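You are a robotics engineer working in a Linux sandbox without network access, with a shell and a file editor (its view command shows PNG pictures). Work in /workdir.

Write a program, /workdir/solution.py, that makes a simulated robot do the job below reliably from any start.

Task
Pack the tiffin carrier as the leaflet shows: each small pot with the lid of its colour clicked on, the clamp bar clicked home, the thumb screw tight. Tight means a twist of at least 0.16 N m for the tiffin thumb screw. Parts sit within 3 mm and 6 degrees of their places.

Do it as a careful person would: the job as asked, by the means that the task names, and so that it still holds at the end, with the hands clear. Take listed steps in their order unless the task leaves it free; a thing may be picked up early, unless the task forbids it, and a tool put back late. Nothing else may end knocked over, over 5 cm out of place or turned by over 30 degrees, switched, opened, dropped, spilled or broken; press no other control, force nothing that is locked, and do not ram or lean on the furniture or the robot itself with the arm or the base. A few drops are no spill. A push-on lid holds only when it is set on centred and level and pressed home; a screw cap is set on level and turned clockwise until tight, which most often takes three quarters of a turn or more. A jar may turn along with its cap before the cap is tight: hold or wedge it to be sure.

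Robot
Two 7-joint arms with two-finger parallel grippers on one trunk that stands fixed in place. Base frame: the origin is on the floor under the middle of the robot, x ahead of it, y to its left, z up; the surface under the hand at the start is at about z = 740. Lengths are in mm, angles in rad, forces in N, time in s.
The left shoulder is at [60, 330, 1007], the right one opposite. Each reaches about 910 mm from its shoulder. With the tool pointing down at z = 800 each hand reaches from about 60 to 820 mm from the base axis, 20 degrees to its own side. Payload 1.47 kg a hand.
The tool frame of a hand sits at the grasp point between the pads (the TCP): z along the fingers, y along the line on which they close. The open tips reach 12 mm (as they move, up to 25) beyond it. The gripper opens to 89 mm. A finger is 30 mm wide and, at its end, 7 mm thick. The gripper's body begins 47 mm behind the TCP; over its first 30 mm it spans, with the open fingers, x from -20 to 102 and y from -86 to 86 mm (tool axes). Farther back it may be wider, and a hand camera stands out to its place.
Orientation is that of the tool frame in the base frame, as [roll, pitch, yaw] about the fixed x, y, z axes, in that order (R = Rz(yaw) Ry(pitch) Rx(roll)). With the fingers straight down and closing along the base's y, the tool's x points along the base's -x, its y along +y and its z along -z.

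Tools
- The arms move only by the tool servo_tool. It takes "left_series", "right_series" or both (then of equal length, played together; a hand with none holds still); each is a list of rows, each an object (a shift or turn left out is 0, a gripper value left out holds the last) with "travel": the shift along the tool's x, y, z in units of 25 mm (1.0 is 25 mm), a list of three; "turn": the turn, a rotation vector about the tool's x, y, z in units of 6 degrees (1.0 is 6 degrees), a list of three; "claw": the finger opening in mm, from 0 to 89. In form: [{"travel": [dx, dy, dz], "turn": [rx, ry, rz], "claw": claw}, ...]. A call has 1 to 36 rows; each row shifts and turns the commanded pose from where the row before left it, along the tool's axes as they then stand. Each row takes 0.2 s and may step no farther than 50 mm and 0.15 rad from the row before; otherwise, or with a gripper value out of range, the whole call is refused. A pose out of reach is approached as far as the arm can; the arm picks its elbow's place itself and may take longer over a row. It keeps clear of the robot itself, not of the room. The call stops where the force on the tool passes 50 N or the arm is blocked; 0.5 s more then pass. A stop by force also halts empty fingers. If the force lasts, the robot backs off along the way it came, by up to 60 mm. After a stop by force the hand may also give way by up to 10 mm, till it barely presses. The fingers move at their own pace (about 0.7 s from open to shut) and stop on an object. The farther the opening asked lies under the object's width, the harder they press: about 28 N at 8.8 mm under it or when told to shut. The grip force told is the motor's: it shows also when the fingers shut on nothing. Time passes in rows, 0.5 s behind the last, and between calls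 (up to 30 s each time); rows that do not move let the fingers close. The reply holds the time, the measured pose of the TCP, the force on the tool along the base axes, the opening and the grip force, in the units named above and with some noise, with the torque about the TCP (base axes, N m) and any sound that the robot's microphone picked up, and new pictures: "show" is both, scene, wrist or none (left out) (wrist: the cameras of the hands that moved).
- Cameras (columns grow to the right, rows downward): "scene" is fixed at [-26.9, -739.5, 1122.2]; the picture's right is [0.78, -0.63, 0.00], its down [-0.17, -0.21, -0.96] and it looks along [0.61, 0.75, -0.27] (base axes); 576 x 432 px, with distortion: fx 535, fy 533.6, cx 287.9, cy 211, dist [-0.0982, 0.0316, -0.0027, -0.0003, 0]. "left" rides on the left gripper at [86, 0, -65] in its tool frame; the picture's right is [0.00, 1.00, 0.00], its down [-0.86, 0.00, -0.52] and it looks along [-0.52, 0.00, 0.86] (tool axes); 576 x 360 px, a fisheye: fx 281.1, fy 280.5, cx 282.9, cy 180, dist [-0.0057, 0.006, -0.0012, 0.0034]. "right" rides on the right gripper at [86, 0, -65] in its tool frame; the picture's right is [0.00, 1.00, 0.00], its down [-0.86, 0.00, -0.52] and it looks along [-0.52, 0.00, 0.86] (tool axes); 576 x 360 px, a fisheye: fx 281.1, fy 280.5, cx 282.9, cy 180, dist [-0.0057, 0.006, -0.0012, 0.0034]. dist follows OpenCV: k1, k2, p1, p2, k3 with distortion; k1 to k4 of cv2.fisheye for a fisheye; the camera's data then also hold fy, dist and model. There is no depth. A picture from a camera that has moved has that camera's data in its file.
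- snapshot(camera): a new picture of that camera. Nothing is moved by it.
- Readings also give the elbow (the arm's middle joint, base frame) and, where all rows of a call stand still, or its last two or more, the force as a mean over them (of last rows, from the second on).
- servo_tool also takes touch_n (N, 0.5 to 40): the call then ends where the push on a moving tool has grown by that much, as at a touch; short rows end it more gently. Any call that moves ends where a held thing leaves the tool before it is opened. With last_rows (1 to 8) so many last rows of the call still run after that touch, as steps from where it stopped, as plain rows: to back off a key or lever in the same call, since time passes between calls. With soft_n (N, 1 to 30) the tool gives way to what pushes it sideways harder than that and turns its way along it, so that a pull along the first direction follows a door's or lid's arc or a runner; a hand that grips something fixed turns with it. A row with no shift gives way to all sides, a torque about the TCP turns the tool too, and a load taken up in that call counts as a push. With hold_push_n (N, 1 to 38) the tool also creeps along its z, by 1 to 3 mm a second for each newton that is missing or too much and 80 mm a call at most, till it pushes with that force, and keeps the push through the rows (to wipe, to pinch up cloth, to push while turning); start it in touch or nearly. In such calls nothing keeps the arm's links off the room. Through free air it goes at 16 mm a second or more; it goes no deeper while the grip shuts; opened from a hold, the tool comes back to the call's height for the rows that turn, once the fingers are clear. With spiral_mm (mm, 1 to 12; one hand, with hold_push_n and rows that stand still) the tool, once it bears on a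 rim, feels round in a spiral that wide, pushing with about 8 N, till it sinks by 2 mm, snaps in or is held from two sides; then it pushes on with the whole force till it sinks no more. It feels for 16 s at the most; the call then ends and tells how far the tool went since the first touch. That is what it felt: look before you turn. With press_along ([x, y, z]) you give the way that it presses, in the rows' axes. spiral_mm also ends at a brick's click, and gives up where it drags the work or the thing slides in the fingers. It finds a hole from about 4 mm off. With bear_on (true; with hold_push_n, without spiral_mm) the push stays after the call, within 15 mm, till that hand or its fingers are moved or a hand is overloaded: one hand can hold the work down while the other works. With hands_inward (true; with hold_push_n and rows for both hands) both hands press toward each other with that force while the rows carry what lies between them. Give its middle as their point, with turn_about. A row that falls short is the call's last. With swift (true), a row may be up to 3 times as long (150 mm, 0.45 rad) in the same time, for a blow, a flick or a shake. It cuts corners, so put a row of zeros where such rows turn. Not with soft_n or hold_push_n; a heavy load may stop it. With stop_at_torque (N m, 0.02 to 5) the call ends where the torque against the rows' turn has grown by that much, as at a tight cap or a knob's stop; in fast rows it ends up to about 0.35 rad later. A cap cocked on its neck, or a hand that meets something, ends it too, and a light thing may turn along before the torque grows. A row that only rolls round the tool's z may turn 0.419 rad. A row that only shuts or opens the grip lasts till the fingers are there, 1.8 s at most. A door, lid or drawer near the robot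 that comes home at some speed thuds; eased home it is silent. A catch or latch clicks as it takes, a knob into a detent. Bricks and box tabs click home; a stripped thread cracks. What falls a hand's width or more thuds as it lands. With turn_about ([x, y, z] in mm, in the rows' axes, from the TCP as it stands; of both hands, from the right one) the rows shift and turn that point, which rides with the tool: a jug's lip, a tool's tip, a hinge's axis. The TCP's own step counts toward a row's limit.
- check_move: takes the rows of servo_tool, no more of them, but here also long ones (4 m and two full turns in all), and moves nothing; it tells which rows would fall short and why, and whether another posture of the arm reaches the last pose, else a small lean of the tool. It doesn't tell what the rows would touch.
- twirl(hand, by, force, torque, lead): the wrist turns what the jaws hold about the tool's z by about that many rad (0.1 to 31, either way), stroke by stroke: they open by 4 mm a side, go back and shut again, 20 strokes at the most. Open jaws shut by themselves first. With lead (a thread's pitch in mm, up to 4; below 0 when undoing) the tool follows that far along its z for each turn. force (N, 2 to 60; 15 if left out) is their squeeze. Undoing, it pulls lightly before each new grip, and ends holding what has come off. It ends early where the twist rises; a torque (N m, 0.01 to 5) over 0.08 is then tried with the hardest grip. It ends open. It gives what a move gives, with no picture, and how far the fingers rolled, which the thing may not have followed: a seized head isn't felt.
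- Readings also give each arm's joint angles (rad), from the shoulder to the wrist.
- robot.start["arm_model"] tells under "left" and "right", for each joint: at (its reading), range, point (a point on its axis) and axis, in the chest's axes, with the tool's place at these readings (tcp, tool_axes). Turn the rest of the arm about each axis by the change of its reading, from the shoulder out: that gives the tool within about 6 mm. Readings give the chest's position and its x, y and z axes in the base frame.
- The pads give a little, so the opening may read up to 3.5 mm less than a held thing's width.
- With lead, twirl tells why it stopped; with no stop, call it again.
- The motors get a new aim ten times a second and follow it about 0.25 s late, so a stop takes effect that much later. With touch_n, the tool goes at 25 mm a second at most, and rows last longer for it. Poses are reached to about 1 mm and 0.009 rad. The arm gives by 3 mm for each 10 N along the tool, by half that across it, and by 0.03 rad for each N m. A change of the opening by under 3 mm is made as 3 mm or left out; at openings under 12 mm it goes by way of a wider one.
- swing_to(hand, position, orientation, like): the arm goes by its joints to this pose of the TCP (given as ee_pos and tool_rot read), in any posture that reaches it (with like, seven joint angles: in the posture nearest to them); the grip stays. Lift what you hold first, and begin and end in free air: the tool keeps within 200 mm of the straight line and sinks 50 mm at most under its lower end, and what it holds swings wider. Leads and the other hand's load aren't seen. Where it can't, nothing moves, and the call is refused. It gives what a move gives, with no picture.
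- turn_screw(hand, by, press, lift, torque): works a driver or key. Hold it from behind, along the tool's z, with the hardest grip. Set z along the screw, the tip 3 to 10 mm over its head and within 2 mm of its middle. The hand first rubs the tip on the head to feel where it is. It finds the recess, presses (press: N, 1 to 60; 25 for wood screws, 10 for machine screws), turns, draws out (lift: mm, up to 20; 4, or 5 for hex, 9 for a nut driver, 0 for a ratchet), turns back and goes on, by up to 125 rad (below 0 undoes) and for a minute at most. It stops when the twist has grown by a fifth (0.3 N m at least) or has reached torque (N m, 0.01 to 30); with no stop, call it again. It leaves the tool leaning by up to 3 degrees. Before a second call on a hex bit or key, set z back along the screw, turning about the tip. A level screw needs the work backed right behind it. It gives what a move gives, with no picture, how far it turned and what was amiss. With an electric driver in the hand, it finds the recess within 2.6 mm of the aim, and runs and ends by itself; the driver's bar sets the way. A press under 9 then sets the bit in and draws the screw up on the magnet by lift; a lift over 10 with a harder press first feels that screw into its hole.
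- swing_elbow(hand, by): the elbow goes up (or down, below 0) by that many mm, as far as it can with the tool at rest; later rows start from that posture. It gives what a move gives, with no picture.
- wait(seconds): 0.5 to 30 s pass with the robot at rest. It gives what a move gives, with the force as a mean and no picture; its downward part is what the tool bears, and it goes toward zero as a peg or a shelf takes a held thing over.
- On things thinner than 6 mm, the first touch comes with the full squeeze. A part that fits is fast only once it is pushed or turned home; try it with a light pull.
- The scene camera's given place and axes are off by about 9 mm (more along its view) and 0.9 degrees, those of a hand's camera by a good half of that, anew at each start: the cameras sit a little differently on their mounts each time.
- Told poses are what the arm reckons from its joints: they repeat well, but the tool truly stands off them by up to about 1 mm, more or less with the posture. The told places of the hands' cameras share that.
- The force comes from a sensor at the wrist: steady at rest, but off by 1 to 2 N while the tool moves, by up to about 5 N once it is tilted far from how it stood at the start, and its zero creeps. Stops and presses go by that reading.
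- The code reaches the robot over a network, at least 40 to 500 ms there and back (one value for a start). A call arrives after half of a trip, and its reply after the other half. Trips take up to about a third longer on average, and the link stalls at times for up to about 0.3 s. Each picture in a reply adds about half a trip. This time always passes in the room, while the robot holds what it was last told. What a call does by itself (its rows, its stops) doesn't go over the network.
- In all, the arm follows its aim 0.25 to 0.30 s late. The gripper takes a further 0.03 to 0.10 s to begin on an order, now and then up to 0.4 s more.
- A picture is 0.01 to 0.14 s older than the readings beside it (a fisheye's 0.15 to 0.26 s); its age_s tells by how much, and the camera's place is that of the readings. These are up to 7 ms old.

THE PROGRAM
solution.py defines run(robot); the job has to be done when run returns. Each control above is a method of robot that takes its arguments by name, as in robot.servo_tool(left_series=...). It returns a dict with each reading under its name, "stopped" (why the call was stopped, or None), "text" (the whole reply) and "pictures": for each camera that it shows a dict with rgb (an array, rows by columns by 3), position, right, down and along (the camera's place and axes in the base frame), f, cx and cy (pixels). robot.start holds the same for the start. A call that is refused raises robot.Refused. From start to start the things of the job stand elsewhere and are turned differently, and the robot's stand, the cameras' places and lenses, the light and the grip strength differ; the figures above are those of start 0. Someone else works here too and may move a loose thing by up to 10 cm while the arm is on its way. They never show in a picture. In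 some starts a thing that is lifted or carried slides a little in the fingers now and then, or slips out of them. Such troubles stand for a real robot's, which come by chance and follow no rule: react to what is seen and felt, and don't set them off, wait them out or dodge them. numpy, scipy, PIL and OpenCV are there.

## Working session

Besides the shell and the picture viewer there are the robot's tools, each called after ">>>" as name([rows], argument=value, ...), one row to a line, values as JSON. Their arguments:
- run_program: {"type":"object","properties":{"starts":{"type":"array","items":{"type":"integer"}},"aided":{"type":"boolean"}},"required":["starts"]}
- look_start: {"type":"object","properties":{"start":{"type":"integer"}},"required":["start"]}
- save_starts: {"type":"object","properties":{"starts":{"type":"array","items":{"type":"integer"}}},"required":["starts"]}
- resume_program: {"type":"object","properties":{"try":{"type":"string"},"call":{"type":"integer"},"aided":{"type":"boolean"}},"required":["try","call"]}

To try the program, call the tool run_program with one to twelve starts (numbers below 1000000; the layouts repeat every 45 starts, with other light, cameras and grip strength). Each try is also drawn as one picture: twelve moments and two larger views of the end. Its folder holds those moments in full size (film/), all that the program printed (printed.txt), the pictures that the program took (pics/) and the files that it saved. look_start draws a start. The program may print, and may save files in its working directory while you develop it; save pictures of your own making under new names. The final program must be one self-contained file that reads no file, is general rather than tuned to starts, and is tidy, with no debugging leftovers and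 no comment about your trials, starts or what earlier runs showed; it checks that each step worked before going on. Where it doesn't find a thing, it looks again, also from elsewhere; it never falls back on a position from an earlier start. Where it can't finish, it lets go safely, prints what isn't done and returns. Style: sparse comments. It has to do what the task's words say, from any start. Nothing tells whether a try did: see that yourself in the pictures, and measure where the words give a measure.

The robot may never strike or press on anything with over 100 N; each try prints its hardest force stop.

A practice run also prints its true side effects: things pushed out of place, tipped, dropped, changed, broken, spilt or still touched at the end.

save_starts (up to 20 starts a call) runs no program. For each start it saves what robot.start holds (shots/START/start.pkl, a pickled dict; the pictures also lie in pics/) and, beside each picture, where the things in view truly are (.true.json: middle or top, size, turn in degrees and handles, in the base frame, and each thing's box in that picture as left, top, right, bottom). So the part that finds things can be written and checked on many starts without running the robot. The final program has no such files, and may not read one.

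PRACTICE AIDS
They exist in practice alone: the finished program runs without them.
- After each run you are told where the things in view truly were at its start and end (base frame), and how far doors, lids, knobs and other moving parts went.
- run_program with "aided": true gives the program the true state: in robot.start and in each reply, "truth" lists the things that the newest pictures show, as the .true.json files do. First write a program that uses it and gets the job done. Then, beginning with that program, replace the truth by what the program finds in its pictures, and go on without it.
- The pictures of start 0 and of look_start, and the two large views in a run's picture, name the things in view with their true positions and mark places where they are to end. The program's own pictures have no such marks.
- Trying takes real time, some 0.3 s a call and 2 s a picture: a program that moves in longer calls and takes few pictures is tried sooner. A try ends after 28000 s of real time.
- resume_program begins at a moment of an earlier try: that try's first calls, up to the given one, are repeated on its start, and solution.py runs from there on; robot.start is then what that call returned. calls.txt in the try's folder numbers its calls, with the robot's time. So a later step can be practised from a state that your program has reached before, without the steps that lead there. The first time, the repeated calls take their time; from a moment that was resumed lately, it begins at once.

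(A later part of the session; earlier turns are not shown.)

View /workdir/runs/069_start83/film.png

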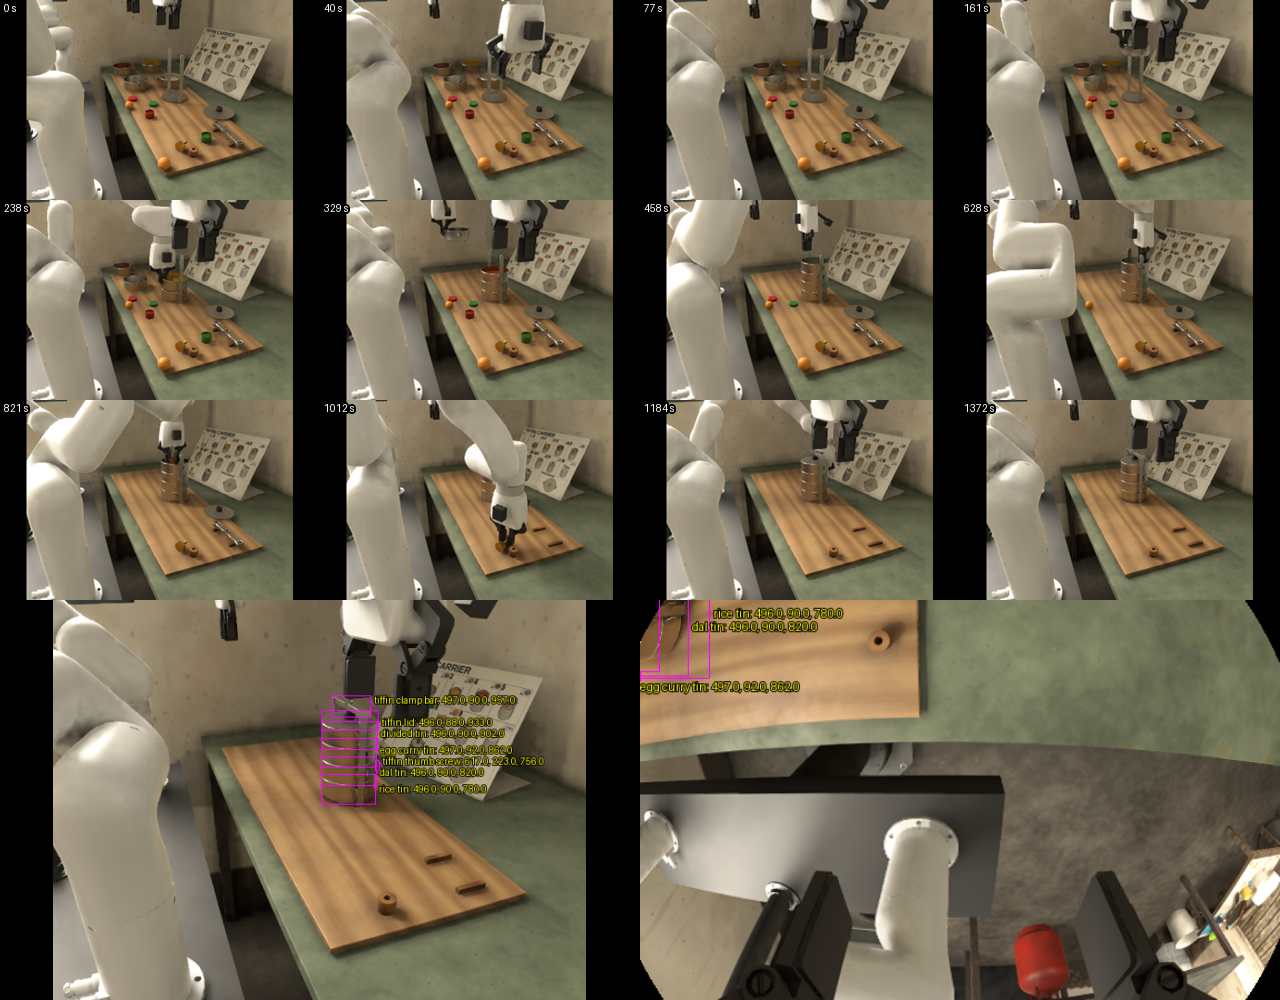

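```bash
cd /workdir && sed -n 1095,1330p runs/069_start83/log.txt | cut -c1-230 | grep -v "^  shot" | head -210
```

```text
  c555 l servo n1  p [ 601.1  211.5 1010.5] yaw -149 lean 0 F [-0.1  0.5  0.8] T0.03 w 19.6 0.0 q7 0.8 E189,320,1275  
  c556 l servo n1 {'show': 'wrist'} p [ 601.3  211.8 1010. ] yaw -149 lean 0 F [-0.1  0.2  0.5] T0.04 w 19.6 0.1 q7 0.8 E190,320,1274  
    take thumb screw [624.8 232.8 747. ] err [7.8 9.8 3. ] dyaw 0.0 tilt 180/92 sc 0.57 n 413
     grasp thumb screw [622.4 246.1 786.8] yaw -80 lean -35 False 8 room 12.6
     grasp thumb screw [622.4 246.1 786.8] yaw -80 lean -35 False 8 room 12.6
  c557 l servo n9  p [ 622.6  245.  1010.3] yaw -80 lean 0 F [0.1 0.3 0.4] T0.03 w 19.6 0.0 q7 1.9 E202,316,1268  
  c558 l servo n1 {'show': 'wrist'} p [ 622.6  245.2 1010.3] yaw -80 lean 0 F [-0.1  0.4  0.4] T0.04 w 19.6 0.0 q7 1.9 E202,316,1268  
    NOT THERE thumb screw [624.8 232.8 747. ] err [7.8 9.8 3. ] dyaw 0.0 tilt 180/92
    take thumb screw [630.3 229.8 756.4] err [ 4.8 -0.1 -4.5] dyaw 0.0 tilt 66/92 sc 0.62 n 183
    search ['thumb screw'] missing []
     grasp thumb screw [627.7 227.7 776.1] yaw -141 lean 30 True 29.7 room -1.6
  c559 l servo n8  p [ 628.   227.3 1009.4] yaw -141 lean 0 F [0.2 0.4 0.1] T0.04 w 41.4 0.0 q7 0.9 E211,321,1262  
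  c560 l servo n1 {'show': 'wrist'} p [ 628.   227.4 1009.7] yaw -141 lean 0 F [0.2 0.3 0.3] T0.04 w 41.4 0.0 q7 0.9 E211,321,1262  
    take thumb screw [630.9 230.  756.4] err [ 4.5  1.5 -4.5] dyaw 0.0 tilt 66/92 sc 0.65 n 165
     grasp thumb screw [632.6 231.  776.3] yaw -150 lean 15 True 29.7 room -4.7
  c561 l servo n4 {'touch_n': 8} p [633.  231.5 871.5] yaw -150 lean 15 F [0.1 0.2 0.5] T0.03 w 41.4 0.0 q7 1.0 E212,317,1263  
  c562 l servo n1 {'show': 'wrist'} p [633.  231.5 871.5] yaw -150 lean 15 F [0.1 0.3 0.6] T0.03 w 41.4 0.0 q7 1.0 E212,317,1263  
    take thumb screw [630.7 230.2 756.4] err [ 4.3  1.6 -4.5] dyaw 0.0 tilt 66/92 sc 0.56 n 307
     grasp thumb screw [632.3 231.1 776.3] yaw -149 lean 15 True 29.7 room -4.5
  c563 l servo n2 {'touch_n': 8} p [632.6 230.9 814. ] yaw -149 lean 15 F [0.2 0.5 0.7] T0.03 w 41.4 0.0 q7 1.1 E237,314,1246  
  c564 l servo n1 {'show': 'wrist'} p [632.7 230.9 814.5] yaw -149 lean 15 F [0.1 0.4 0.6] T0.02 w 41.4 0.2 q7 1.1 E237,314,1246  
    take thumb screw [628.6 228.7 754.8] err [ 1.2 -0.3 -1.2] dyaw 0.0 tilt 90/92 sc 0.58 n 597
     grasp thumb screw [601.8 213.1 774.5] yaw -150 lean 0 False 8 room -1.9
     grasp thumb screw [601.8 213.1 774.5] yaw -150 lean 0 False 8 room -1.9
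  c565 l servo n7  p [ 633.2  230.3 1010.8] yaw -149 lean 15 F [-0.2  0.3  0.7] T0.02 w 41.4 0.0 q7 0.9 E172,316,1282  
  c566 l servo n2  p [ 602.3  212.9 1009.8] yaw -150 lean 0 F [0.  0.5 0.2] T0.04 w 19.6 0.1 q7 0.8 E189,318,1275  
  c567 l servo n1 {'show': 'wrist'} p [ 602.5  213.  1009.7] yaw -150 lean 0 F [-0.1  0.4  0.6] T0.04 w 19.6 0.1 q7 0.8 E189,318,1275  
    take thumb screw [628.7 228.7 754.8] err [ 1.3 -0.3 -1.2] dyaw 0.0 tilt 90/92 sc 0.57 n 802
     grasp thumb screw [601.9 213.1 774.5] yaw -150 lean 0 False 8 room -2.1
  c568 l servo n4 {'touch_n': 8} p [602.2 213.1 869.4] yaw -150 lean 0 F [-0.1  0.5  0.7] T0.04 w 19.6 0.0 q7 0.8 E220,323,1257  
  c569 l servo n1 {'show': 'wrist'} p [602.1 213.2 869.7] yaw -150 lean 0 F [-0.3  0.4  0.6] T0.04 w 19.6 0.1 q7 0.8 E220,323,1258  
    take thumb screw [628.6 228.7 754.8] err [ 1.2 -0.4 -1.2] dyaw 0.0 tilt 90/92 sc 0.60 n 801
     grasp thumb screw [601.8 213.1 774.5] yaw -150 lean 0 False 8 room -2.0
  c570 l servo n2 {'touch_n': 8} p [601.6 213.1 812.8] yaw -150 lean 0 F [0.3 0.3 0.7] T0.04 w 19.6 0.0 q7 0.9 E242,322,1242  
  c571 l servo n1 {'show': 'wrist'} p [601.5 213.2 812.8] yaw -150 lean 0 F [0.2 0.5 0.4] T0.04 w 19.6 0.0 q7 0.9 E242,322,1242  
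    take thumb screw [628.4 228.6 754.8] err [ 1.1 -0.4 -1.2] dyaw 0.0 tilt 90/92 sc 0.65 n 787
     grasp thumb screw [601.6 213.1 774.5] yaw -150 lean 0 False 8 room -1.9
  c572 l servo n3 {'touch_n': 8} p [601.9 212.9 798.5] yaw -150 lean 0 F [0.  0.3 0.8] T0.03 w 19.6 0.0 q7 0.9 E248,322,1237  
  c573 l servo n9 {'touch_n': 5} p [601.9 212.8 778.7] yaw -150 lean 0 F [0.  0.5 0.4] T0.04 w 19.6 0.0 q7 0.9 E257,320,1229 stopped in row 9 (left hand): the force on the tool changed by as much as was asked; the c 
     grasp thumb screw [630.1 229.6 774.7] yaw -150 lean 15 False 29.7 room -3.0
  c574 l servo n8  p [ 602.2  213.6 1009. ] yaw -150 lean 0 F [0.1 0.5 0.3] T0.04 w 19.6 0.0 q7 0.8 E188,319,1275  
  c575 l servo n1  p [ 630.1  230.7 1009.3] yaw -150 lean 0 F [0.2 0.3 0.3] T0.04 w 41.4 0.0 q7 0.8 E213,322,1262  
  c576 l servo n1 {'show': 'wrist'} p [ 629.9  230.3 1009.8] yaw -150 lean 0 F [-0.3  0.3  0.6] T0.03 w 41.4 0.0 q7 0.8 E212,321,1263  
    take thumb screw [630.5 228.7 756.4] err [ 4.   0.4 -4.5] dyaw 0.0 tilt 66/92 sc 0.70 n 163
     grasp thumb screw [632.2 229.7 776.3] yaw -151 lean 15 True 29.7 room -4.0
  c577 l servo n4 {'touch_n': 8} p [632.2 228.9 871.8] yaw -151 lean 15 F [0.1 0.4 0.7] T0.02 w 41.4 0.0 q7 1.0 E210,313,1264  
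  c578 l servo n1 {'show': 'wrist'} p [632.3 229.1 872. ] yaw -151 lean 15 F [0.  0.4 0.7] T0.02 w 41.4 0.1 q7 1.0 E210,313,1264  
    take thumb screw [628.6 227.8 754.8] err [ 1.2 -1.2 -1.2] dyaw 0.0 tilt 90/92 sc 0.60 n 409
     grasp thumb screw [630.3 228.8 774.7] yaw -150 lean 15 False 29.7 room -3.1
  c579 l servo n2 {'touch_n': 8} p [630.7 228.8 812.5] yaw -150 lean 15 F [0.2 0.2 0.5] T0.03 w 41.4 0.1 q7 1.1 E235,311,1246  
  c580 l servo n1 {'show': 'wrist'} p [630.8 228.6 812.9] yaw -150 lean 15 F [0.2 0.1 0.5] T0.03 w 41.4 0.1 q7 1.1 E235,311,1246  
    take thumb screw [628.8 227.9 754.8] err [ 1.3 -1.  -1.2] dyaw 0.0 tilt 90/92 sc 0.64 n 597
     grasp thumb screw [630.4 228.8 774.7] yaw -151 lean 15 False 29.7 room -3.2
  c581 l servo n3 {'touch_n': 8} p [630.6 228.3 798.3] yaw -150 lean 15 F [0.1 0.3 0.4] T0.02 w 41.4 0.0 q7 1.1 E242,311,1241  
  c582 l servo n8 {'touch_n': 5} p [630.5 228.3 780.3] yaw -151 lean 15 F [0.2 0.3 1. ] T0.03 w 41.4 0.5 q7 1.1 E250,309,1234 stopped in row 8 (left hand): the force on the tool changed by as much as was asked; the c 
     grasp thumb screw [601.8 212.6 774.5] yaw -151 lean 0 False 8 room -2.5
  c583 l servo n8  p [ 629.7  228.8 1009.2] yaw -151 lean 15 F [0.3 0.4 0.1] T0.02 w 41.4 0.1 q7 0.9 E168,315,1283  
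  c584 l servo n2  p [ 601.8  212.1 1010.1] yaw -150 lean 0 F [-0.1  0.2  0.4] T0.03 w 19.6 0.0 q7 0.8 E187,316,1276  
  c585 l servo n1 {'show': 'wrist'} p [ 601.9  212.5 1009.7] yaw -150 lean 0 F [0.2 0.5 0.4] T0.03 w 19.6 0.1 q7 0.8 E187,317,1275  
    take thumb screw [623.4 229.9 747. ] err [6.4 6.9 3. ] dyaw 0.0 tilt 180/92 sc 0.66 n 206
     grasp thumb screw [621.  243.2 786.8] yaw -80 lean -35 False 8 room 12.6
     grasp thumb screw [621.  243.2 786.8] yaw -80 lean -35 False 8 room 12.6
  c586 l servo n9  p [ 621.5  243.  1009.2] yaw -80 lean 0 F [0.1 0.4 0.4] T0.03 w 19.6 0.1 q7 1.9 E201,314,1269  
  c587 l servo n1 {'show': 'wrist'} p [ 621.4  243.  1010.4] yaw -80 lean 0 F [0.1 0.4 0.7] T0.03 w 19.6 0.0 q7 1.9 E201,314,1269  
    take thumb screw [628.1 227.6 754.8] err [ 0.5 -1.1 -1.2] dyaw 0.0 tilt 90/92 sc 0.53 n 410
     grasp thumb screw [629.7 228.5 774.7] yaw -152 lean 15 False 29.7 room -2.1
     grasp thumb screw [629.7 228.5 774.7] yaw -152 lean 15 False 29.7 room -2.1
  c588 l servo n9  p [ 629.9  229.1 1010.1] yaw -152 lean 0 F [0.5 0.6 0.4] T0.04 w 41.4 0.0 q7 0.7 E211,319,1262  
  c589 l servo n1 {'show': 'wrist'} p [ 629.7  228.4 1009.6] yaw -152 lean 0 F [0.1 0.6 0.5] T0.03 w 41.4 0.1 q7 0.7 E212,318,1263  
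    take thumb screw [628.4 227.6 754.8] err [ 1.1 -1.6 -1.2] dyaw 0.0 tilt 90/92 sc 0.56 n 615
     grasp thumb screw [601.8 211.6 774.5] yaw -149 lean 0 False 8 room -1.3
     grasp thumb screw [601.8 211.6 774.5] yaw -149 lean 0 False 8 room -1.3
  c590 l servo n1  p [ 601.4  212.  1009.5] yaw -149 lean 0 F [-0.1  0.5  0.5] T0.04 w 19.6 0.2 q7 0.8 E188,316,1275  
  c591 l servo n1 {'show': 'wrist'} p [ 601.4  212.  1009.5] yaw -149 lean 0 F [0.  0.5 0.5] T0.03 w 19.6 0.0 q7 0.8 E188,316,1275  
    take thumb screw [628.2 227.7 754.8] err [ 0.9 -1.6 -1.2] dyaw 0.0 tilt 90/92 sc 0.53 n 820
     grasp thumb screw [601.7 211.5 774.5] yaw -149 lean 0 False 8 room -1.0
  c592 l servo n4 {'touch_n': 8} p [602.1 211.3 869.4] yaw -148 lean 0 F [0.3 0.6 0.2] T0.04 w 19.6 0.0 q7 0.8 E219,318,1258  
  c593 l servo n1 {'show': 'wrist'} p [602.1 211.2 869.6] yaw -148 lean 0 F [0.2 0.3 0.7] T0.03 w 19.6 0.2 q7 0.8 E219,318,1258  
    take thumb screw [628.8 228.3 747. ] err [11.8  5.3  3. ] dyaw 0.0 tilt 180/92 sc 0.48 n 824
     grasp thumb screw [624.2 241.  786.8] yaw -70 lean -35 False 8 room 12.6
  !! TROUBLE 593 the thumb screw could not be gripped
  c594 l servo n12  p [ 601.7  212.  1009.9] yaw -148 lean 0 F [0.1 0.4 0.4] T0.03 w 19.6 0.0 q7 0.8 E187,316,1275  
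STEP 15 the thumb screw in the bar
     grasp thumb screw [624.2 241.  786.8] yaw -70 lean -35 False 8 room 12.6
  c595 l servo n10  p [ 623.6  241.  1009.6] yaw -70 lean 0 F [0.1 0.4 0.3] T0.03 w 19.6 0.1 q7 2.1 E203,312,1267  
  c596 l servo n1 {'show': 'wrist'} p [ 623.5  241.1 1009.9] yaw -70 lean 0 F [0.3 0.4 0.2] T0.03 w 19.6 0.1 q7 2.1 E203,312,1267  
    take thumb screw [628.4 227.4 754.8] err [ 1.1 -1.8 -1.2] dyaw 0.0 tilt 90/92 sc 0.82 n 205
     grasp thumb screw [601.8 211.4 774.5] yaw -149 lean 0 False 8 room -1.3
     grasp thumb screw [601.8 211.4 774.5] yaw -149 lean 0 False 8 room -1.3
  c597 l servo n10  p [ 601.5  211.  1010.8] yaw -149 lean 0 F [0.2 0.4 0.3] T0.03 w 19.6 0.1 q7 0.8 E187,315,1276  
  c598 l servo n1 {'show': 'wrist'} p [ 601.7  211.3 1010.3] yaw -149 lean 0 F [0.1 0.4 0.3] T0.03 w 19.6 0.1 q7 0.8 E187,315,1276  
    take thumb screw [628.2 227.5 754.8] err [ 1.  -1.8 -1.2] dyaw 0.0 tilt 90/92 sc 0.67 n 410
     grasp thumb screw [601.9 211.2 774.5] yaw -148 lean 0 False 8 room -0.9
  c599 l servo n4 {'touch_n': 8} p [601.4 211.9 868.5] yaw -148 lean 0 F [-0.2  0.5  0.3] T0.04 w 19.6 0.0 q7 0.9 E219,319,1258  
  c600 l servo n1 {'show': 'wrist'} p [601.5 211.8 868.9] yaw -148 lean 0 F [0.1 0.4 0.7] T0.04 w 19.6 0.1 q7 0.9 E219,319,1258  
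    take thumb screw [628.3 227.7 754.8] err [ 1.  -1.4 -1.2] dyaw 0.0 tilt 90/92 sc 0.60 n 614
     grasp thumb screw [601.7 211.9 774.5] yaw -149 lean 0 False 8 room -1.5
  c601 l servo n2 {'touch_n': 8} p [601.6 212.1 812.2] yaw -149 lean 0 F [0.2 0.7 0.6] T0.03 w 19.6 0.1 q7 0.9 E242,318,1242  
  c602 l servo n1 {'show': 'wrist'} p [601.8 212.1 812.6] yaw -149 lean 0 F [0.4 0.7 0.6] T0.03 w 19.6 0.0 q7 0.9 E242,317,1243  
    take thumb screw [628.4 227.6 754.8] err [ 1.  -1.3 -1.2] dyaw 0.0 tilt 90/92 sc 0.56 n 807
     grasp thumb screw [601.5 212.3 774.5] yaw -150 lean 0 False 8 room -2.0
  c603 l servo n3 {'touch_n': 8} p [601.7 212.1 798.6] yaw -150 lean 0 F [0.4 0.6 0.3] T0.03 w 19.6 0.0 q7 0.8 E247,317,1238  
  c604 l servo n9 {'touch_n': 5} p [601.9 211.9 778.7] yaw -150 lean 0 F [-0.3  0.8  0.9] T0.03 w 19.6 0.1 q7 0.8 E256,316,1229 stopped in row 9 (left hand): the force on the tool changed by as much as was asked; the c 
     grasp thumb screw [630.1 228.6 774.7] yaw -150 lean 15 False 29.7 room -2.9
  c605 l servo n8  p [ 600.9  211.4 1010.1] yaw -150 lean 0 F [0.2 0.5 0.5] T0.04 w 19.6 0.0 q7 0.8 E188,316,1274  
  c606 l servo n1  p [ 629.3  229.1 1009.4] yaw -150 lean 0 F [0.4 0.6 0.5] T0.04 w 41.4 0.0 q7 0.7 E211,320,1262  
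  c607 l servo n1 {'show': 'wrist'} p [ 629.2  229.  1009.5] yaw -150 lean 0 F [0.3 0.6 0.6] T0.04 w 41.4 0.0 q7 0.7 E211,320,1262  
    take thumb screw [625.3 226.  756.4] err [-1.2 -2.5 -4.5] dyaw 0.0 tilt 66/92 sc 0.61 n 161
     grasp thumb screw [627.  226.9 776.3] yaw -150 lean 15 True 29.7 room 1.1
  c608 l servo n4 {'touch_n': 8} p [626.8 227.2 871.4] yaw -151 lean 15 F [0.3 0.5 0.4] T0.02 w 41.4 0.0 q7 1.0 E206,310,1266  
  c609 l servo n1 {'show': 'wrist'} p [626.8 227.3 871.5] yaw -150 lean 15 F [0.7 0.5 0.5] T0.03 w 41.4 0.1 q7 1.0 E206,310,1266  
    take thumb screw [629.  228.  754.8] err [ 1.5 -0.8 -1.2] dyaw 0.0 tilt 90/92 sc 0.65 n 409
     grasp thumb screw [630.7 229.  774.7] yaw -151 lean 15 False 29.7 room -3.3
  c610 l servo n2 {'touch_n': 8} p [630.3 229.9 812.2] yaw -151 lean 15 F [0.4 0.8 0.2] T0.02 w 41.4 0.1 q7 1.1 E235,305,1246  
  c611 l servo n1 {'show': 'wrist'} p [630.3 229.2 812.6] yaw -151 lean 15 F [0.3 0.5 0.4] T0.03 w 41.4 0.1 q7 1.1 E234,306,1247  
    take thumb screw [628.6 227.9 754.8] err [ 1.2 -1.  -1.2] dyaw 0.0 tilt 90/92 sc 0.62 n 597
     grasp thumb screw [630.3 228.9 774.7] yaw -150 lean 15 False 29.7 room -3.0
  c612 l servo n3 {'touch_n': 8} p [630.8 229.  799.3] yaw -150 lean 15 F [0.2 0.5 0.6] T0.01 w 41.4 0.1 q7 1.1 E242,307,1241  
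  c613 l servo n9 {'touch_n': 5} p [630.9 228.8 780.2] yaw -150 lean 15 F [0.2 0.8 1. ] T0.02 w 41.4 0.4 q7 1.1 E251,305,1234 stopped in row 9 (left hand): the force on the tool changed by as much as was asked; the c 
     grasp thumb screw [601.7 212.7 774.5] yaw -150 lean 0 False 8 room -2.3
  c614 l servo n8  p [ 629.7  228.2 1009.3] yaw -151 lean 15 F [0.2 0.4 0.5] T0.03 w 41.4 0.1 q7 0.9 E168,313,1284  
  c615 l servo n2  p [ 600.7  212.3 1009.4] yaw -151 lean 0 F [0.4 0.7 0.7] T0.04 w 19.6 0.1 q7 0.8 E186,315,1276  
  c616 l servo n1 {'show': 'wrist'} p [ 600.8  212.6 1009.6] yaw -150 lean 0 F [0.4 0.9 0.2] T0.04 w 19.6 0.0 q7 0.8 E186,315,1276  
    take thumb screw [625.8 222.3 747. ] err [ 8.8 -0.7  3. ] dyaw 0.0 tilt 180/92 sc 0.65 n 206
     grasp thumb screw [623.4 235.6 786.8] yaw -80 lean -35 False 8 room 12.6
     grasp thumb screw [623.4 235.6 786.8] yaw -80 lean -35 False 8 room 12.6
  c617 l servo n9  p [ 623.1  235.4 1009.9] yaw -80 lean 0 F [0.1 0.6 0.3] T0.03 w 19.6 0.0 q7 1.9 E202,310,1267  
  c618 l servo n1 {'show': 'wrist'} p [ 623.1  235.6 1009.8] yaw -80 lean 0 F [0.2 0.6 0.5] T0.04 w 19.6 0.1 q7 1.9 E202,310,1267  
    NOT THERE thumb screw [625.8 222.3 747. ] err [ 8.8 -0.7  3. ] dyaw 0.0 tilt 180/92
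    take thumb screw [626.6 230.4 766.8] err [-0.5  0.9 10.8] dyaw 0.0 tilt 90/92 sc 0.69 n 205
    search ['thumb screw'] missing []
     grasp thumb screw [629.1 232.  786.6] yaw 33 lean -12 False 29.7 room 4.2
  c619 l servo n31  p [ 628.8  232.  1009.8] yaw 33 lean 0 F [0.5 0.9 0.5] T0.02 w 41.4 0.2 q7 -2.2 E219,349,1257  
  c620 l servo n1 {'show': 'wrist'} p [ 628.7  232.  1009.6] yaw 33 lean 0 F [0.3 0.6 0.4] T0.03 w 41.4 0.0 q7 -2.2 E219,349,1257  
    take thumb screw [626.  227.1 766.8] err [-1.1 -2.5 10.8] dyaw 0.0 tilt 90/92 sc 0.63 n 205
     grasp thumb screw [628.4 228.7 786.6] yaw 33 lean -12 False 29.7 room 3.2
  c621 l servo n3  p [628.4 228.  882.7] yaw 33 lean 12 F [0.3 0.8 0.6] T0.02 w 41.4 0.0 q7 -2.0 E218,346,1259  
  c622 l servo n1 {'show': 'wrist'} p [627.7 228.3 881.6] yaw 33 lean 12 F [0.4 0.6 0.3] T0.03 w 41.4 0.1 q7 -2.0 E217,345,1259  
    take thumb screw [629.  228.5 756.4] err [ 2.6 -0.  -4.5] dyaw 0.0 tilt 66/92 sc 0.57 n 408
     grasp thumb screw [631.6 230.  776.2] yaw 30 lean -12 False 29.7 room -3.4
  c623 l servo n2 {'touch_n': 8} p [631.4 230.  813.7] yaw 31 lean 12 F [0.5 0.5 0.3] T0.03 w 41.4 0.0 q7 -2.0 E247,350,1236  
  c624 l servo n1 {'show': 'wrist'} p [631.3 230.  813.5] yaw 31 lean 12 F [0.4 0.8 0.3] T0.02 w 41.4 0.0 q7 -2.0 E247,350,1236  
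    take thumb screw [630.1 229.  754.8] err [ 2.8 -0.1 -1.2] dyaw 0.0 tilt 90/92 sc 0.62 n 616
     grasp thumb screw [603.4 213.3 774.5] yaw 30 lean 0 False 8 room -4.3
     grasp thumb screw [603.4 213.3 774.5] yaw 30 lean 0 False 8 room -4.3
  c625 l servo n7  p [ 630.9  230.4 1010. ] yaw 31 lean 12 F [0.5 0.5 0.3] T0.03 w 41.4 0.1 q7 -2.2 E183,337,1276  
  c626 l servo n2  p [ 603.5  213.1 1010.1] yaw 30 lean 0 F [-0.1  0.6  0.6] T0.03 w 19.6 0.0 q7 -2.3 E196,343,1272  
  c627 l servo n1 {'show': 'wrist'} p [ 603.5  213.3 1010. ] yaw 30 lean 0 F [0.3 0.9 0.2] T0.04 w 19.6 0.0 q7 -2.3 E196,343,1272  
    take thumb screw [629.9 228.9 754.8] err [ 2.5 -0.2 -1.2] dyaw 0.0 tilt 90/92 sc 0.63 n 821
     grasp thumb screw [603.2 213.2 774.5] yaw 31 lean 0 False 8 room -4.5
  c628 l servo n4 {'touch_n': 8} p [603.3 213.7 869.7] yaw 31 lean 0 F [1.4 2.  0.9] T-0.05 w 19.6 0.0 q7 -2.2 E229,356,1249  
  c629 l servo n1 {'show': 'wrist'} p [603.2 213.4 869.5] yaw 31 lean 0 F [1.8 2.6 0.6] T-0.06 w 19.6 0.1 q7 -2.2 E229,356,1249  
    take thumb screw [630.  229.  754.8] err [ 2.7 -0.1 -1.2] dyaw 0.0 tilt 90/92 sc 0.63 n 821
     grasp thumb screw [603.3 213.2 774.5] yaw 30 lean 0 False 8 room -4.4
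  c630 l servo n2 {'touch_n': 8} p [603.6 213.  812.6] yaw 31 lean 0 F [0.6 0.4 0.2] T0.04 w 19.6 0.1 q7 -2.1 E251,359,1232  
  c631 l servo n1 {'show': 'wrist'} p [603.5 212.9 812.4] yaw 31 lean 0 F [0.7 0.6 0.4] T0.04 w 19.6 0.0 q7 -2.1 E251,359,1232  
    take thumb screw [630.3 229.1 754.8] err [ 2.9 -0.  -1.2] dyaw 0.0 tilt 90/92 sc 0.74 n 777
     grasp thumb screw [603.5 213.4 774.5] yaw 30 lean 0 False 8 room -4.1
  c632 l servo n3 {'touch_n': 8} p [603.7 212.8 798.6] yaw 30 lean 0 F [0.4 1.1 0.3] T0.04 w 19.6 0.0 q7 -2.1 E258,359,1228  
  c633 l servo n9 {'touch_n': 5} p [603.7 213.  778.7] yaw 30 lean 0 F [0.2 0.8 1.1] T0.04 w 19.6 0.0 q7 -2.1 E266,360,1219 stopped in row 9 (left hand): the force on the tool changed by as much as was asked; the c 
     grasp thumb screw [632.8 230.6 774.6] yaw 30 lean -12 False 29.7 room -5.5
  c634 l servo n8  p [ 602.6  212.4 1010. ] yaw 31 lean 0 F [0.6 0.9 0.1] T0.03 w 19.6 0.0 q7 -2.3 E197,345,1271  
  c635 l servo n1  p [ 632.   230.5 1009.2] yaw 31 lean 0 F [0.6 0.8 0.4] T0.03 w 41.4 0.1 q7 -2.3 E221,350,1256  
  c636 l servo n1 {'show': 'wrist'} p [ 631.9  230.6 1009.2] yaw 31 lean 0 F [0.5 0.9 0.3] T0.03 w 41.4 0.1 q7 -2.3 E221,350,1256  
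    take thumb screw [628.3 228.3 754.8] err [ 1.4 -1.5 -1.2] dyaw 0.0 tilt 90/92 sc 0.68 n 205
     grasp thumb screw [602.7 210.8 774.5] yaw -146 lean 0 False 8 room 0.3
     grasp thumb screw [602.7 210.8 774.5] yaw -146 lean 0 False 8 room 0.3
  c637 l servo n23  p [ 602.5  210.6 1009.5] yaw -146 lean 0 F [0.5 0.8 0.2] T0.04 w 19.6 0.1 q7 0.9 E189,315,1274  
  c638 l servo n1 {'show': 'wrist'} p [ 602.4  210.7 1010. ] yaw -146 lean 0 F [0.4 0.8 0.6] T0.04 w 19.6 0.0 q7 0.9 E189,315,1274  
    take thumb screw [628.8 227.9 754.8] err [ 1.6 -1.5 -1.2] dyaw 0.0 tilt 90/92 sc 0.57 n 410
     grasp thumb screw [602.5 211.5 774.5] yaw -148 lean 0 False 8 room -1.4
  c639 l servo n4 {'touch_n': 8} p [601.9 211.4 869.2] yaw -148 lean 0 F [0.4 0.6 0.4] T0.04 w 19.6 0.1 q7 0.8 E218,317,1259  
  c640 l servo n1 {'show': 'wrist'} p [601.9 211.4 869.3] yaw -148 lean 0 F [0.3 0.7 0.4] T0.04 w 19.6 0.0 q7 0.8 E218,317,1259  
    take thumb screw [629.8 228.3 754.6] err [ 3.6 -0.1 -7. ] dyaw 0.0 tilt 62/92 sc 0.55 n 514
     grasp thumb screw [631.4 229.3 774.5] yaw -149 lean 15 True 29.7 room -4.5
     grasp thumb screw [631.4 229.3 774.5] yaw -149 lean 15 True 29.7 room -4.5
  c641 l servo n5  p [ 601.1  211.2 1009.6] yaw -148 lean 0 F [ 0.2  0.6 -0.1] T0.04 w 19.6 0.1 q7 0.8 E187,317,1276  
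  c642 l servo n1  p [ 631.5  229.8 1009.6] yaw -149 lean 0 F [0.3 0.6 0.3] T0.04 w 41.4 0.0 q7 0.8 E214,319,1261  
  c643 l servo n1 {'show': 'wrist'} p [ 631.5  229.7 1009.6] yaw -149 lean 0 F [0.4 0.6 0.3] T0.04 w 41.4 0.0 q7 0.8 E214,319,1261  
    take thumb screw [629.7 228.4 754.6] err [ 3.6  0.  -7. ] dyaw 0.0 tilt 62/92 sc 0.62 n 663
     grasp thumb screw [631.4 229.4 774.5] yaw -149 lean 15 True 29.7 room -4.5
  c644 l servo n4 {'touch_n': 8} p [631.5 229.7 868.9] yaw -149 lean 15 F [0.2 0.6 0.4] T0.03 w 41.4 0.1 q7 1.0 E210,309,1263  
  c645 l servo n1 {'show': 'wrist'} p [631.6 229.6 869.3] yaw -149 lean 15 F [0.2 0.9 0.3] T0.02 w 41.4 0.1 q7 1.0 E210,309,1263  
    take thumb screw [629.8 228.4 754.6] err [ 3.7  0.  -7. ] dyaw 0.0 tilt 62/92 sc 0.58 n 640
     grasp thumb screw [631.5 229.3 774.5] yaw -149 lean 15 True 29.7 room -4.5
  c646 l servo n2 {'touch_n': 8} p [631.3 230.1 812.4] yaw -149 lean 15 F [0.4 0.6 0.3] T0.03 w 41.4 0.0 q7 1.1 E235,305,1246  
  c647 l servo n1 {'show': 'wrist'} p [631.4 230.  812.8] yaw -149 lean 15 F [0.4 0.8 0.3] T0.03 w 41.4 0.1 q7 1.1 E235,306,1246  
    take thumb screw [628.1 226.5 747. ] err [11.1  3.5  3. ] dyaw 0.0 tilt 180/92 sc 0.52 n 824
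     grasp thumb screw [625.7 239.8 786.8] yaw -80 lean -35 False 8 room 11.6
  !! TROUBLE 647 the thumb screw could not be gripped
  c648 l servo n17  p [ 631.2  229.6 1009.9] yaw -149 lean 15 F [0.2 0.7 0.4] T0.01 w 41.4 0.1 q7 0.9 E168,311,1283  
  c649 l servo n3  p [ 630.4  228.8 1074.4] yaw -149 lean 15 F [0.4 0.6 0.2] T0.03 w 41.4 0.1 q7 0.9 E166,310,1284  
  c650 l swing n0 {'position': [310, 390, 1090], 'orientation': [3.141592653589793, 0, 0], 'like': [-0.2, -0.5, 0.0, 2.15, 0.0, 1.5, 0.0]} p [ 309.4  390.1 1090.4] yaw 180 lean 0 F [0.  0.9 0.4] T0.05 w 41.4 0.1 q7 -0.2 E-98,298,1
steps done 15 calls 650 shots 168 1573s
```

```bash
cd /workdir && sed -n 312,384p src/m_job.py; cat src/c_arm.py
```

```text
            idle.retire()

    def fetch(self, thing):
        for _ in range(5):
            if self.take(thing):
                if not thing.inverted:
                    return self.hold
                self.turn_over()
            self.set_aside()
        raise Trouble(f'the {thing.name} could not be gripped the right way')

    def carry(self, p, R):
        """Over everything, to above where the thing has this pose."""
        hold, arm = self.hold, self.arm
        hand, axes = hold.hand(p, R)
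        if max(axes[2, 2], arm.R[2, 2]) > -0.8 and angle_between(axes, arm.R) > 0.3:
            arm.rise(1060)
            arm.move(arm.within(at((arm.p + hand) / 2, 1060)), down(yaw_of(axes)), step=30)
            arm.move(arm.within(at(hand, 1060)), axes, step=30)
        else:
            arm.rise(hold.height_over(OVERHEAD, arm.R))
        arm.move(arm.within(at(hand, hold.height_over(OVERHEAD, axes))), axes, step=30)

    def lower(self, p, R, legs, force, slack):
        """Down onto a place in legs (height, step), of which the last may end in a touch; tells if it got there."""
        arm = self.arm
        hand, axes = self.hold.hand(p, R)
        for height, step in legs[:-1]:
            if arm.feel(hand + UP * height, axes, step, force + step / 2) and arm.p[2] > hand[2] + height + 1:
                return False
        for extra in (0, 2):
            arm.feel(hand + UP * legs[-1][0], axes, legs[-1][1], force + extra)
            if arm.p[2] < hand[2] + slack:
                return arm.p[2] > hand[2] - 4.5
        return False

    def release(self, opening):
        self.last, self.hold = self.hold, None
        self.last.let_go()
        self.arm.grip(opening)

    def free_pose(self, barred):
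        """A pose on the board for what the hand holds, with room around it and within easy reach."""
        hold, arm, scene = self.hold, self.arm, self.scene
        thing, blocks = hold.thing, scene.blocks([hold.thing])
        taker = max((arm, *self.arms), key=self.serves)
        spots = (scene.board.p + ground(np.zeros(3), BOARD_HALF - 45)[::8, ::8] @ scene.board.R.T).reshape(-1, 3)
        room = (norm(spots[:, None, :2] - blocks[:, :2], axis=2) - blocks[:, 3]).min(1) - thing.radius
        apart = norm(spots - scene.frame.p, axis=1) - thing.radius
        reach = [min(arm.spare(at(spot, CRUISE)), taker.spare(at(spot, CRUISE)), 0) for spot in spots]
        merit = np.minimum(room, 45) + np.minimum(apart, 150) / 2 - norm(spots - hold.pose[0], axis=1) / 30 + reach
        merit -= np.maximum(-arm.sign * spots[:, 1] - 150, 0) / 2
        for spot in barred:
            merit[norm(spots - spot, axis=1) < 100] -= 100

        def offer(best, rest, yaw):
            height, tilt, cost = rest
            p, R = spots[best] + UP * height, spin(yaw) @ tilt
            hand, axes = hold.hand(p, R)
            room = scene.clearance(hand + hand_points(round(hold.width) + 12) @ axes.T, blocks)
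            roll, next_roll = (abs(each.roll(hand, axes)) for each in (arm, self.arm_for(p)))
            return (merit[best] - cost + min(room, 10) + 5 * min(room - 4, 0) - arm.cramped(hand, axes)
                    + min(arm.spare(at(hand, CRUISE), axes), 0) / 4 - 30 * max(roll - 2.3, 0)
                    - 3 * abs(next_roll - np.pi / 2) - 20 * axes[2, 2]), p, R

        choices = product(peaks(merit - merit.min() + 1, spots, 25, 8, 1), thing.rests(), YAWS[::3])
        return max((offer(*choice) for choice in choices), key=lambda offer: offer[0])[1:]

    def set_aside(self):
        """Sets what the hand holds on a free spot of the board, so that it can be taken afresh."""
        hold, arm, barred = self.hold, self.arm, []
        while len(barred) < 4:
            p, R = self.free_pose(barred)


# ---------------------------------------------------------------- arms

UPRIGHT = [-0.2, -0.5, 0.0, 2.15, 0.0, 1.5, 0.0]


class Arm:
    def __init__(self, robot, side, state):
        self.robot, self.side, self.state = robot, side, state
        model = robot.start['arm_model'][side]
        chest = np.array(robot.start['chest position'])
        self.rest, self.limits = np.array(model['at']), np.array(model['range'])
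        self.points = np.array(model['point']) + chest
        self.axes = np.array([unit(np.array(a)) for a in model['axis']])
        self.tcp = np.array(model['tcp']) + chest
        self.tool = Rotation.from_matrix(np.array(model['tool_axes']).T).as_matrix()
        self.shoulder, self.sign = self.points[0], 1 if side == 'left' else -1
        self.mount, self.wood, self.snapped = np.zeros(7), WOOD, False
        self.aim = self.p, self.R

    def reading(self, name):
        return np.array(self.state[f'{self.side}_{name}'], float)

    p = property(lambda self: self.reading('ee_pos'))
    R = property(lambda self: Rotation.from_euler('xyz', self.reading('tool_rot')).as_matrix())
    q = property(lambda self: self.reading('joint angles'))
    width = property(lambda self: float(self.reading('width')))
    force = property(lambda self: self.reading('ft_force'))
    squeezing = property(lambda self: self.reading('grasp_force') > 0.35)

    def call(self, control, **args):
        reply = getattr(self.robot, control)(**args)
        self.state.update(reply)
        self.snapped |= 'snap' in reply['text']
        if control != 'servo_tool':
            self.aim = self.p, self.R
        return reply

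    def roll(self, p, R):
        """The wrist's roll away from the middle of its range."""
        return wrap(yaw_of(R) - bearing(p - self.shoulder) - np.pi)

    def level(self, roll):
        """The fingers pointing across to the other arm's side; the camera above them, or rolled away from the trunk."""
        return down(self.sign * np.pi / 2) @ turn([0, np.pi / 2, 0]) @ spin(-self.sign * roll)

    def spare(self, p, R=DOWN):
        """How much farther out the hand could reach at this pose."""
        p = p - 230 * (R[:, 2] + UP)
        return np.interp(p[2], [770, 900, 960, 1030, 1100], [718, 702, 686, 658, 620]) - norm((p - self.shoulder)[:2])

    def cramped(self, p, R):
        """By how much the wrist would be too near to the trunk."""
        return max(200 - (p - 230 * R[:, 2])[0], 0)

    def within(self, p):
        return p + min(0, self.spare(p)) * heading(bearing(p - self.shoulder))

    def chain(self, q):
        R, t, points, axes = np.eye(3), np.zeros(3), [], []
        for point, axis, change in zip(self.points, self.axes, q - self.rest):
            points.append(R @ point + t)
            axes.append(R @ axis)
            step = turn(axis * change)
            R, t = R @ step, t + R @ (point - step @ point)
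        return R @ self.tcp + t, R @ self.tool, np.array(points), np.array(axes)

    def solve(self, p, R, q):
        """Joint angles near q for this pose, the last joint unbounded; None if out of reach."""
        q = q.copy()
        for _ in range(40):
            here, axes_here, points, axes = self.chain(q)
            error = np.r_[(p - here) / 300, rotvec(R @ axes_here.T)]
            if norm(error) < 1e-3:
                return q
            J = np.c_[np.cross(axes, here - points) / 300, axes].T
            step = J.T @ np.linalg.solve(J @ J.T + 2e-3 * np.eye(6), error)
            q += step * min(1, 0.4 / np.abs(step).max())
            q[:6] = np.clip(q[:6], self.limits[:6, 0], self.limits[:6, 1])
        return None

    def path(self, p, R, step=45.0, laps=0):
        """Poses along a straight line, the turn split into a lean and a roll about the tool's z."""
        p0, R0 = self.aim
        lean = rotvec(align(R0[:, 2], R[:, 2]))
        roll = rotvec((turn(lean) @ R0).T @ R)[2] + 2 * np.pi * laps
        n = int(max(1, np.ceil(norm(p - p0) / step), np.ceil(np.hypot(norm(lean), roll) / 0.14)))
        return [(p0 + (p - p0) * s, turn(lean * s) @ R0 @ spin(roll * s)) for s in np.arange(1, n + 1) / n]

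    def follow(self, poses, q):
        for p, R in poses[len(poses) % 3 or 3:][::3] + poses[-1:]:
            q = self.solve(p, R, q)
            if q is None:
                break
        return q

    def play(self, poses, claw=None, **options):
        """Rows count from the commanded pose, which the reading strays from a little: the aim keeps track of it."""
        for first in range(0, len(poses), 36):
            (p0, R0), rows = self.aim, []
            for p, R in poses[first:first + 36]:
                rows.append({'travel': (R0.T @ (p - p0) / 25).tolist(), 'turn': (rotvec(R0.T @ R) / rad(6)).tolist()})
                p0, R0 = p, R
            if claw is not None:
                rows[0]['claw'] = float(claw)
            reply = self.rows(rows, **options)
            self.aim = self.p, self.R
            if reply['stopped'] or norm(self.p - p) > 10:
                break
            if norm(self.p - p) < 1.6 and angle_between(R, self.R) < 0.015:
                self.aim = p + 0.3 * (self.p - p), R @ turn(0.3 * rotvec(R.T @ self.R))
        return reply

    def rows(self, rows, **options):
        return self.call('servo_tool', **{self.side + '_series': rows}, **options)

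    def go(self, p, R=None, step=45.0, claw=None, **options):
        """Straight to a pose, rolling the way that keeps the last joint within its range."""
        p, R = np.array(p, float), self.R if R is None else R
        laps = 0
        if angle_between(self.R, R) > 0.1 or norm((p - self.p)[:2]) > 30:
            q = self.follow(self.path(p, R), self.q)
            if q is not None and abs(q[6]) > np.pi:
                _, tool, _, axes = self.chain(q)
                laps = -int(np.sign(q[6] * (axes[6] @ tool[:, 2])))
        return self.play(self.path(p, R, step, laps), claw, **options)

    def move(self, p, R=None, **options):
        """A move through free air."""
        stopped = self.go(p, R, **options)['stopped']
        if stopped:
            raise Trouble(stopped)

    def rise(self, z, step=30.0):
        if self.p[2] < z - 2:
            if self.spare(at(self.p, z)) < 0 and self.p[2] < 840:
                self.move(at(self.p, 860), step=step)
            self.move(self.within(at(self.p, z)), step=step)

    def retire(self):
        """Out of the other arm's way, with the elbow straight up."""
        self.rise(1075)
        try:
            self.call('swing_to', hand=self.side, position=[310, 390 * self.sign, 1090], orientation=[np.pi, 0, 0],
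                      like=UPRIGHT)
        except self.robot.Refused:
            self.move([320, 340 * self.sign, 1090], down(np.pi))

    def travel(self, p, R, **options):
        """Over the carrier to a pose at least as high. An elbow that strays towards the wall is set right first."""
        if self.sign * (self.reading('elbow') - self.shoulder)[1] > 150 or abs(self.q[0]) > 2.4:
            self.retire()
        self.rise(CRUISE)
        self.move(self.within(p), R, **options)

    def settle(self, p, R):
        for _ in range(3):
            if norm(self.p - p) < 0.8 and angle_between(self.R, R) < 0.006:
                break
            self.move(p, R)

    def feel(self, p, R, step, force):
        """Moves till it touches something; tells whether it did."""
        stopped = self.go(p, R, step=step, touch_n=force)['stopped']
        if stopped and 'as was asked' not in stopped:
            raise Trouble(stopped)
        return bool(stopped)

    def grip(self, opening):
        return self.rows([{'claw': float(np.clip(opening, 0, 89))}])

    def press(self, force):
        """From a light touch, pushes down till something snaps or the force is reached, and comes back.

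        The arm gives way askew under an upright load, so the rows lead along that way and nothing is dragged.
        """
        tcp, _, points, axes = self.chain(self.q)
        J = np.cross(axes, tcp - UP * tip_depth(self.width) - points)
        way = J.T @ J[:, 2]
        travel, rest, steps = self.R.T @ way / way[2] * 2 / 25, self.force[2] - 2, 0
        while steps < 18 and not self.snapped and self.force[2] - rest < force:
            self.rows([{'travel': (-travel).tolist()}, {}])
            steps += 1
        self.rows([{'travel': travel.tolist()}] * steps + [{}])
        self.aim = self.p, self.R

    def twist(self, torque):
        """Grips and rolls clockwise in small steps till this twist is felt, then lets go; tells whether it was."""
        opening, rest = self.width, self.reading('torque')[2]
        self.grip(0)
        for _ in range(90):
            self.rows([{'turn': [0, 0, 0.15]}, {}, {}])
            felt = self.reading('torque')[2] - rest
            if felt >= torque:
                break
        self.grip(opening)
        self.aim = self.p, self.R
        return felt >= torque

    def look(self):
        return View(self.rows([{}], show='wrist')['pictures'][self.side], self)
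```

```bash
cd /workdir && grep -n "c11[0-9] \|c12[0-9] \|TROUBLE 12" runs/069_start76/log.txt | cut -c1-330; grep -l "blocked" runs/*/calls.txt runs/*/printed.txt runs/*/log.txt 2>/dev/null
```

```text
236:  c110 l servo n7  p [ 330.   335.2 1038.6] yaw -104 lean 0 F [-0.1 -0.1 -3.2] T0.00 w 5.6 27.3 q7 1.0 E-80,225,1247  
237:  c111 l servo n13  p [ 444.8   -7.2 1039.3] yaw -91 lean 0 F [ 0.1  0.8 -3. ] T0.01 w 5.6 27.9 q7 2.0 E74,204,1277  
238:  c112 l servo n1 {'show': 'wrist'} p [ 443.9   -8.  1039. ] yaw -91 lean 0 F [ 0.   0.1 -3.3] T0.00 w 5.6 28.0 q7 2.0 E74,203,1277  
251:  c113 l servo n9 {'touch_n': 4.5} p [ 442.    -8.7 1013. ] yaw -91 lean 0 F [ 0.1  0.1 -3.1] T0.00 w 5.6 27.5 q7 2.0 E70,200,1274  
252:  c114 l servo n12 {'touch_n': 3.5} p [ 441.7   -8.8 1001. ] yaw -91 lean 0 F [ 0.   0.  -3.3] T0.00 w 5.6 27.5 q7 2.0 E70,197,1273  
253:  c115 l servo n35 {'touch_n': 4.5} p [444.3  -8.1 896.3] yaw -92 lean 1 F [-0.1  0.  -3.2] T0.01 w 5.6 27.4 q7 1.9 E76,162,1251  
254:  c116 l servo n23 {'touch_n': 3} p [444.2  -8.2 888.2] yaw -92 lean 1 F [ 0.4 -0.1 -2.2] T-0.02 w 5.6 27.6 q7 1.9 E75,159,1249 stopped in row 15 (left hand): the force on the tool changed by as much as was asked; the  
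256:  c117 l servo n1  p [444.1  -8.2 888.5] yaw -92 lean 1 F [ 0.   0.2 -0.5] T0.00 w 16.0 0.0 q7 1.9 E75,159,1249  
257:  c118 l servo n11  p [ 445.    -8.7 1011.1] yaw -92 lean 1 F [-0.1  0.2 -0.9] T0.00 w 16.0 0.0 q7 2.0 E71,192,1271  
258:  c119 l servo n19  p [ 479.7   24.  1010.4] yaw 120 lean 0 F [ 0.   0.  -0.5] T0.00 w 70.1 0.1 q7 -0.6 E110,236,1285  
259:  c120 l servo n1 {'show': 'wrist'} p [ 479.9   24.3 1010.4] yaw 120 lean 0 F [-0.3  0.1 -0.6] T0.00 w 70.1 0.0 q7 -0.6 E111,237,1284  
261:  c121 l servo n8  p [ 459.   -10.7 1010. ] yaw -180 lean 0 F [-0.2  0.1 -0.6] T0.01 w 70.1 0.0 q7 0.5 E98,216,1279  
262:  c122 l servo n1 {'show': 'wrist'} p [ 460.    -9.8 1010.5] yaw -180 lean 0 F [ 0.   0.3 -0.6] T0.01 w 70.1 0.0 q7 0.5 E99,217,1278  
270:  c123 l servo n12  p [ 325.   152.  1010.5] yaw 96 lean 0 F [ 0.1  0.1 -0.6] T0.01 w 19.5 0.0 q7 -0.3 E110,520,1229 stopped in row 12 (left hand): the arm was blocked (forearm on something outside); the com ['the left forearm leant on something, up to 22 N']
271:  !! TROUBLE 123 stopped in row 12 (left hand): the arm was blocked (forearm on something outside); the commanded pos
274:  c124 l servo n3  p [ 325.5  153.1 1075.5] yaw 96 lean 0 F [ 0.1  0.3 -0.8] T0.01 w 19.5 0.1 q7 -0.3 E111,510,1238  ['the left forearm leant on something, up to 11 N']
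275:  c125 l swing n0 {'position': [310, 390, 1090], 'orientation': [3.141592653589793, 0, 0], 'like': [-0.2, -0.5, 0.0, 2.15, 0.0, 1.5, 0.0]} p [ 309.7  389.8 1090. ] yaw -180 lean 0 F [-0.1  0.  -0.5] T0.00 w 19.5 0.0 q7 -0.2 E-98,297,1257  
276:  c126 l servo n12  p [ 314.2  164.9 1009.8] yaw 90 lean 0 F [-0.1  0.2 -0.5] T0.01 w 19.5 0.0 q7 -1.1 E-58,373,1277  
277:  c127 l servo n1 {'show': 'wrist'} p [ 314.1  165.4 1009.8] yaw 90 lean 0 F [-0.1  0.2 -0.5] T0.00 w 19.5 0.1 q7 -1.1 E-58,373,1277  
281:  c128 l servo n3  p [312.9 165.8 892.1] yaw 90 lean 0 F [ 0.2  0.2 -0.6] T0.00 w 19.5 0.1 q7 -1.1 E-27,360,1290  
282:  c129 l servo n1 {'show': 'wrist'} p [313.  165.8 892.6] yaw 90 lean 0 F [ 0.   0.2 -0.5] T0.01 w 19.5 0.0 q7 -1.1 E-29,361,1288  
runs/006_start1/printed.txt
runs/029_start6/printed.txt
runs/069_start76/printed.txt
runs/029_start6/log.txt
runs/069_start76/log.txt
```

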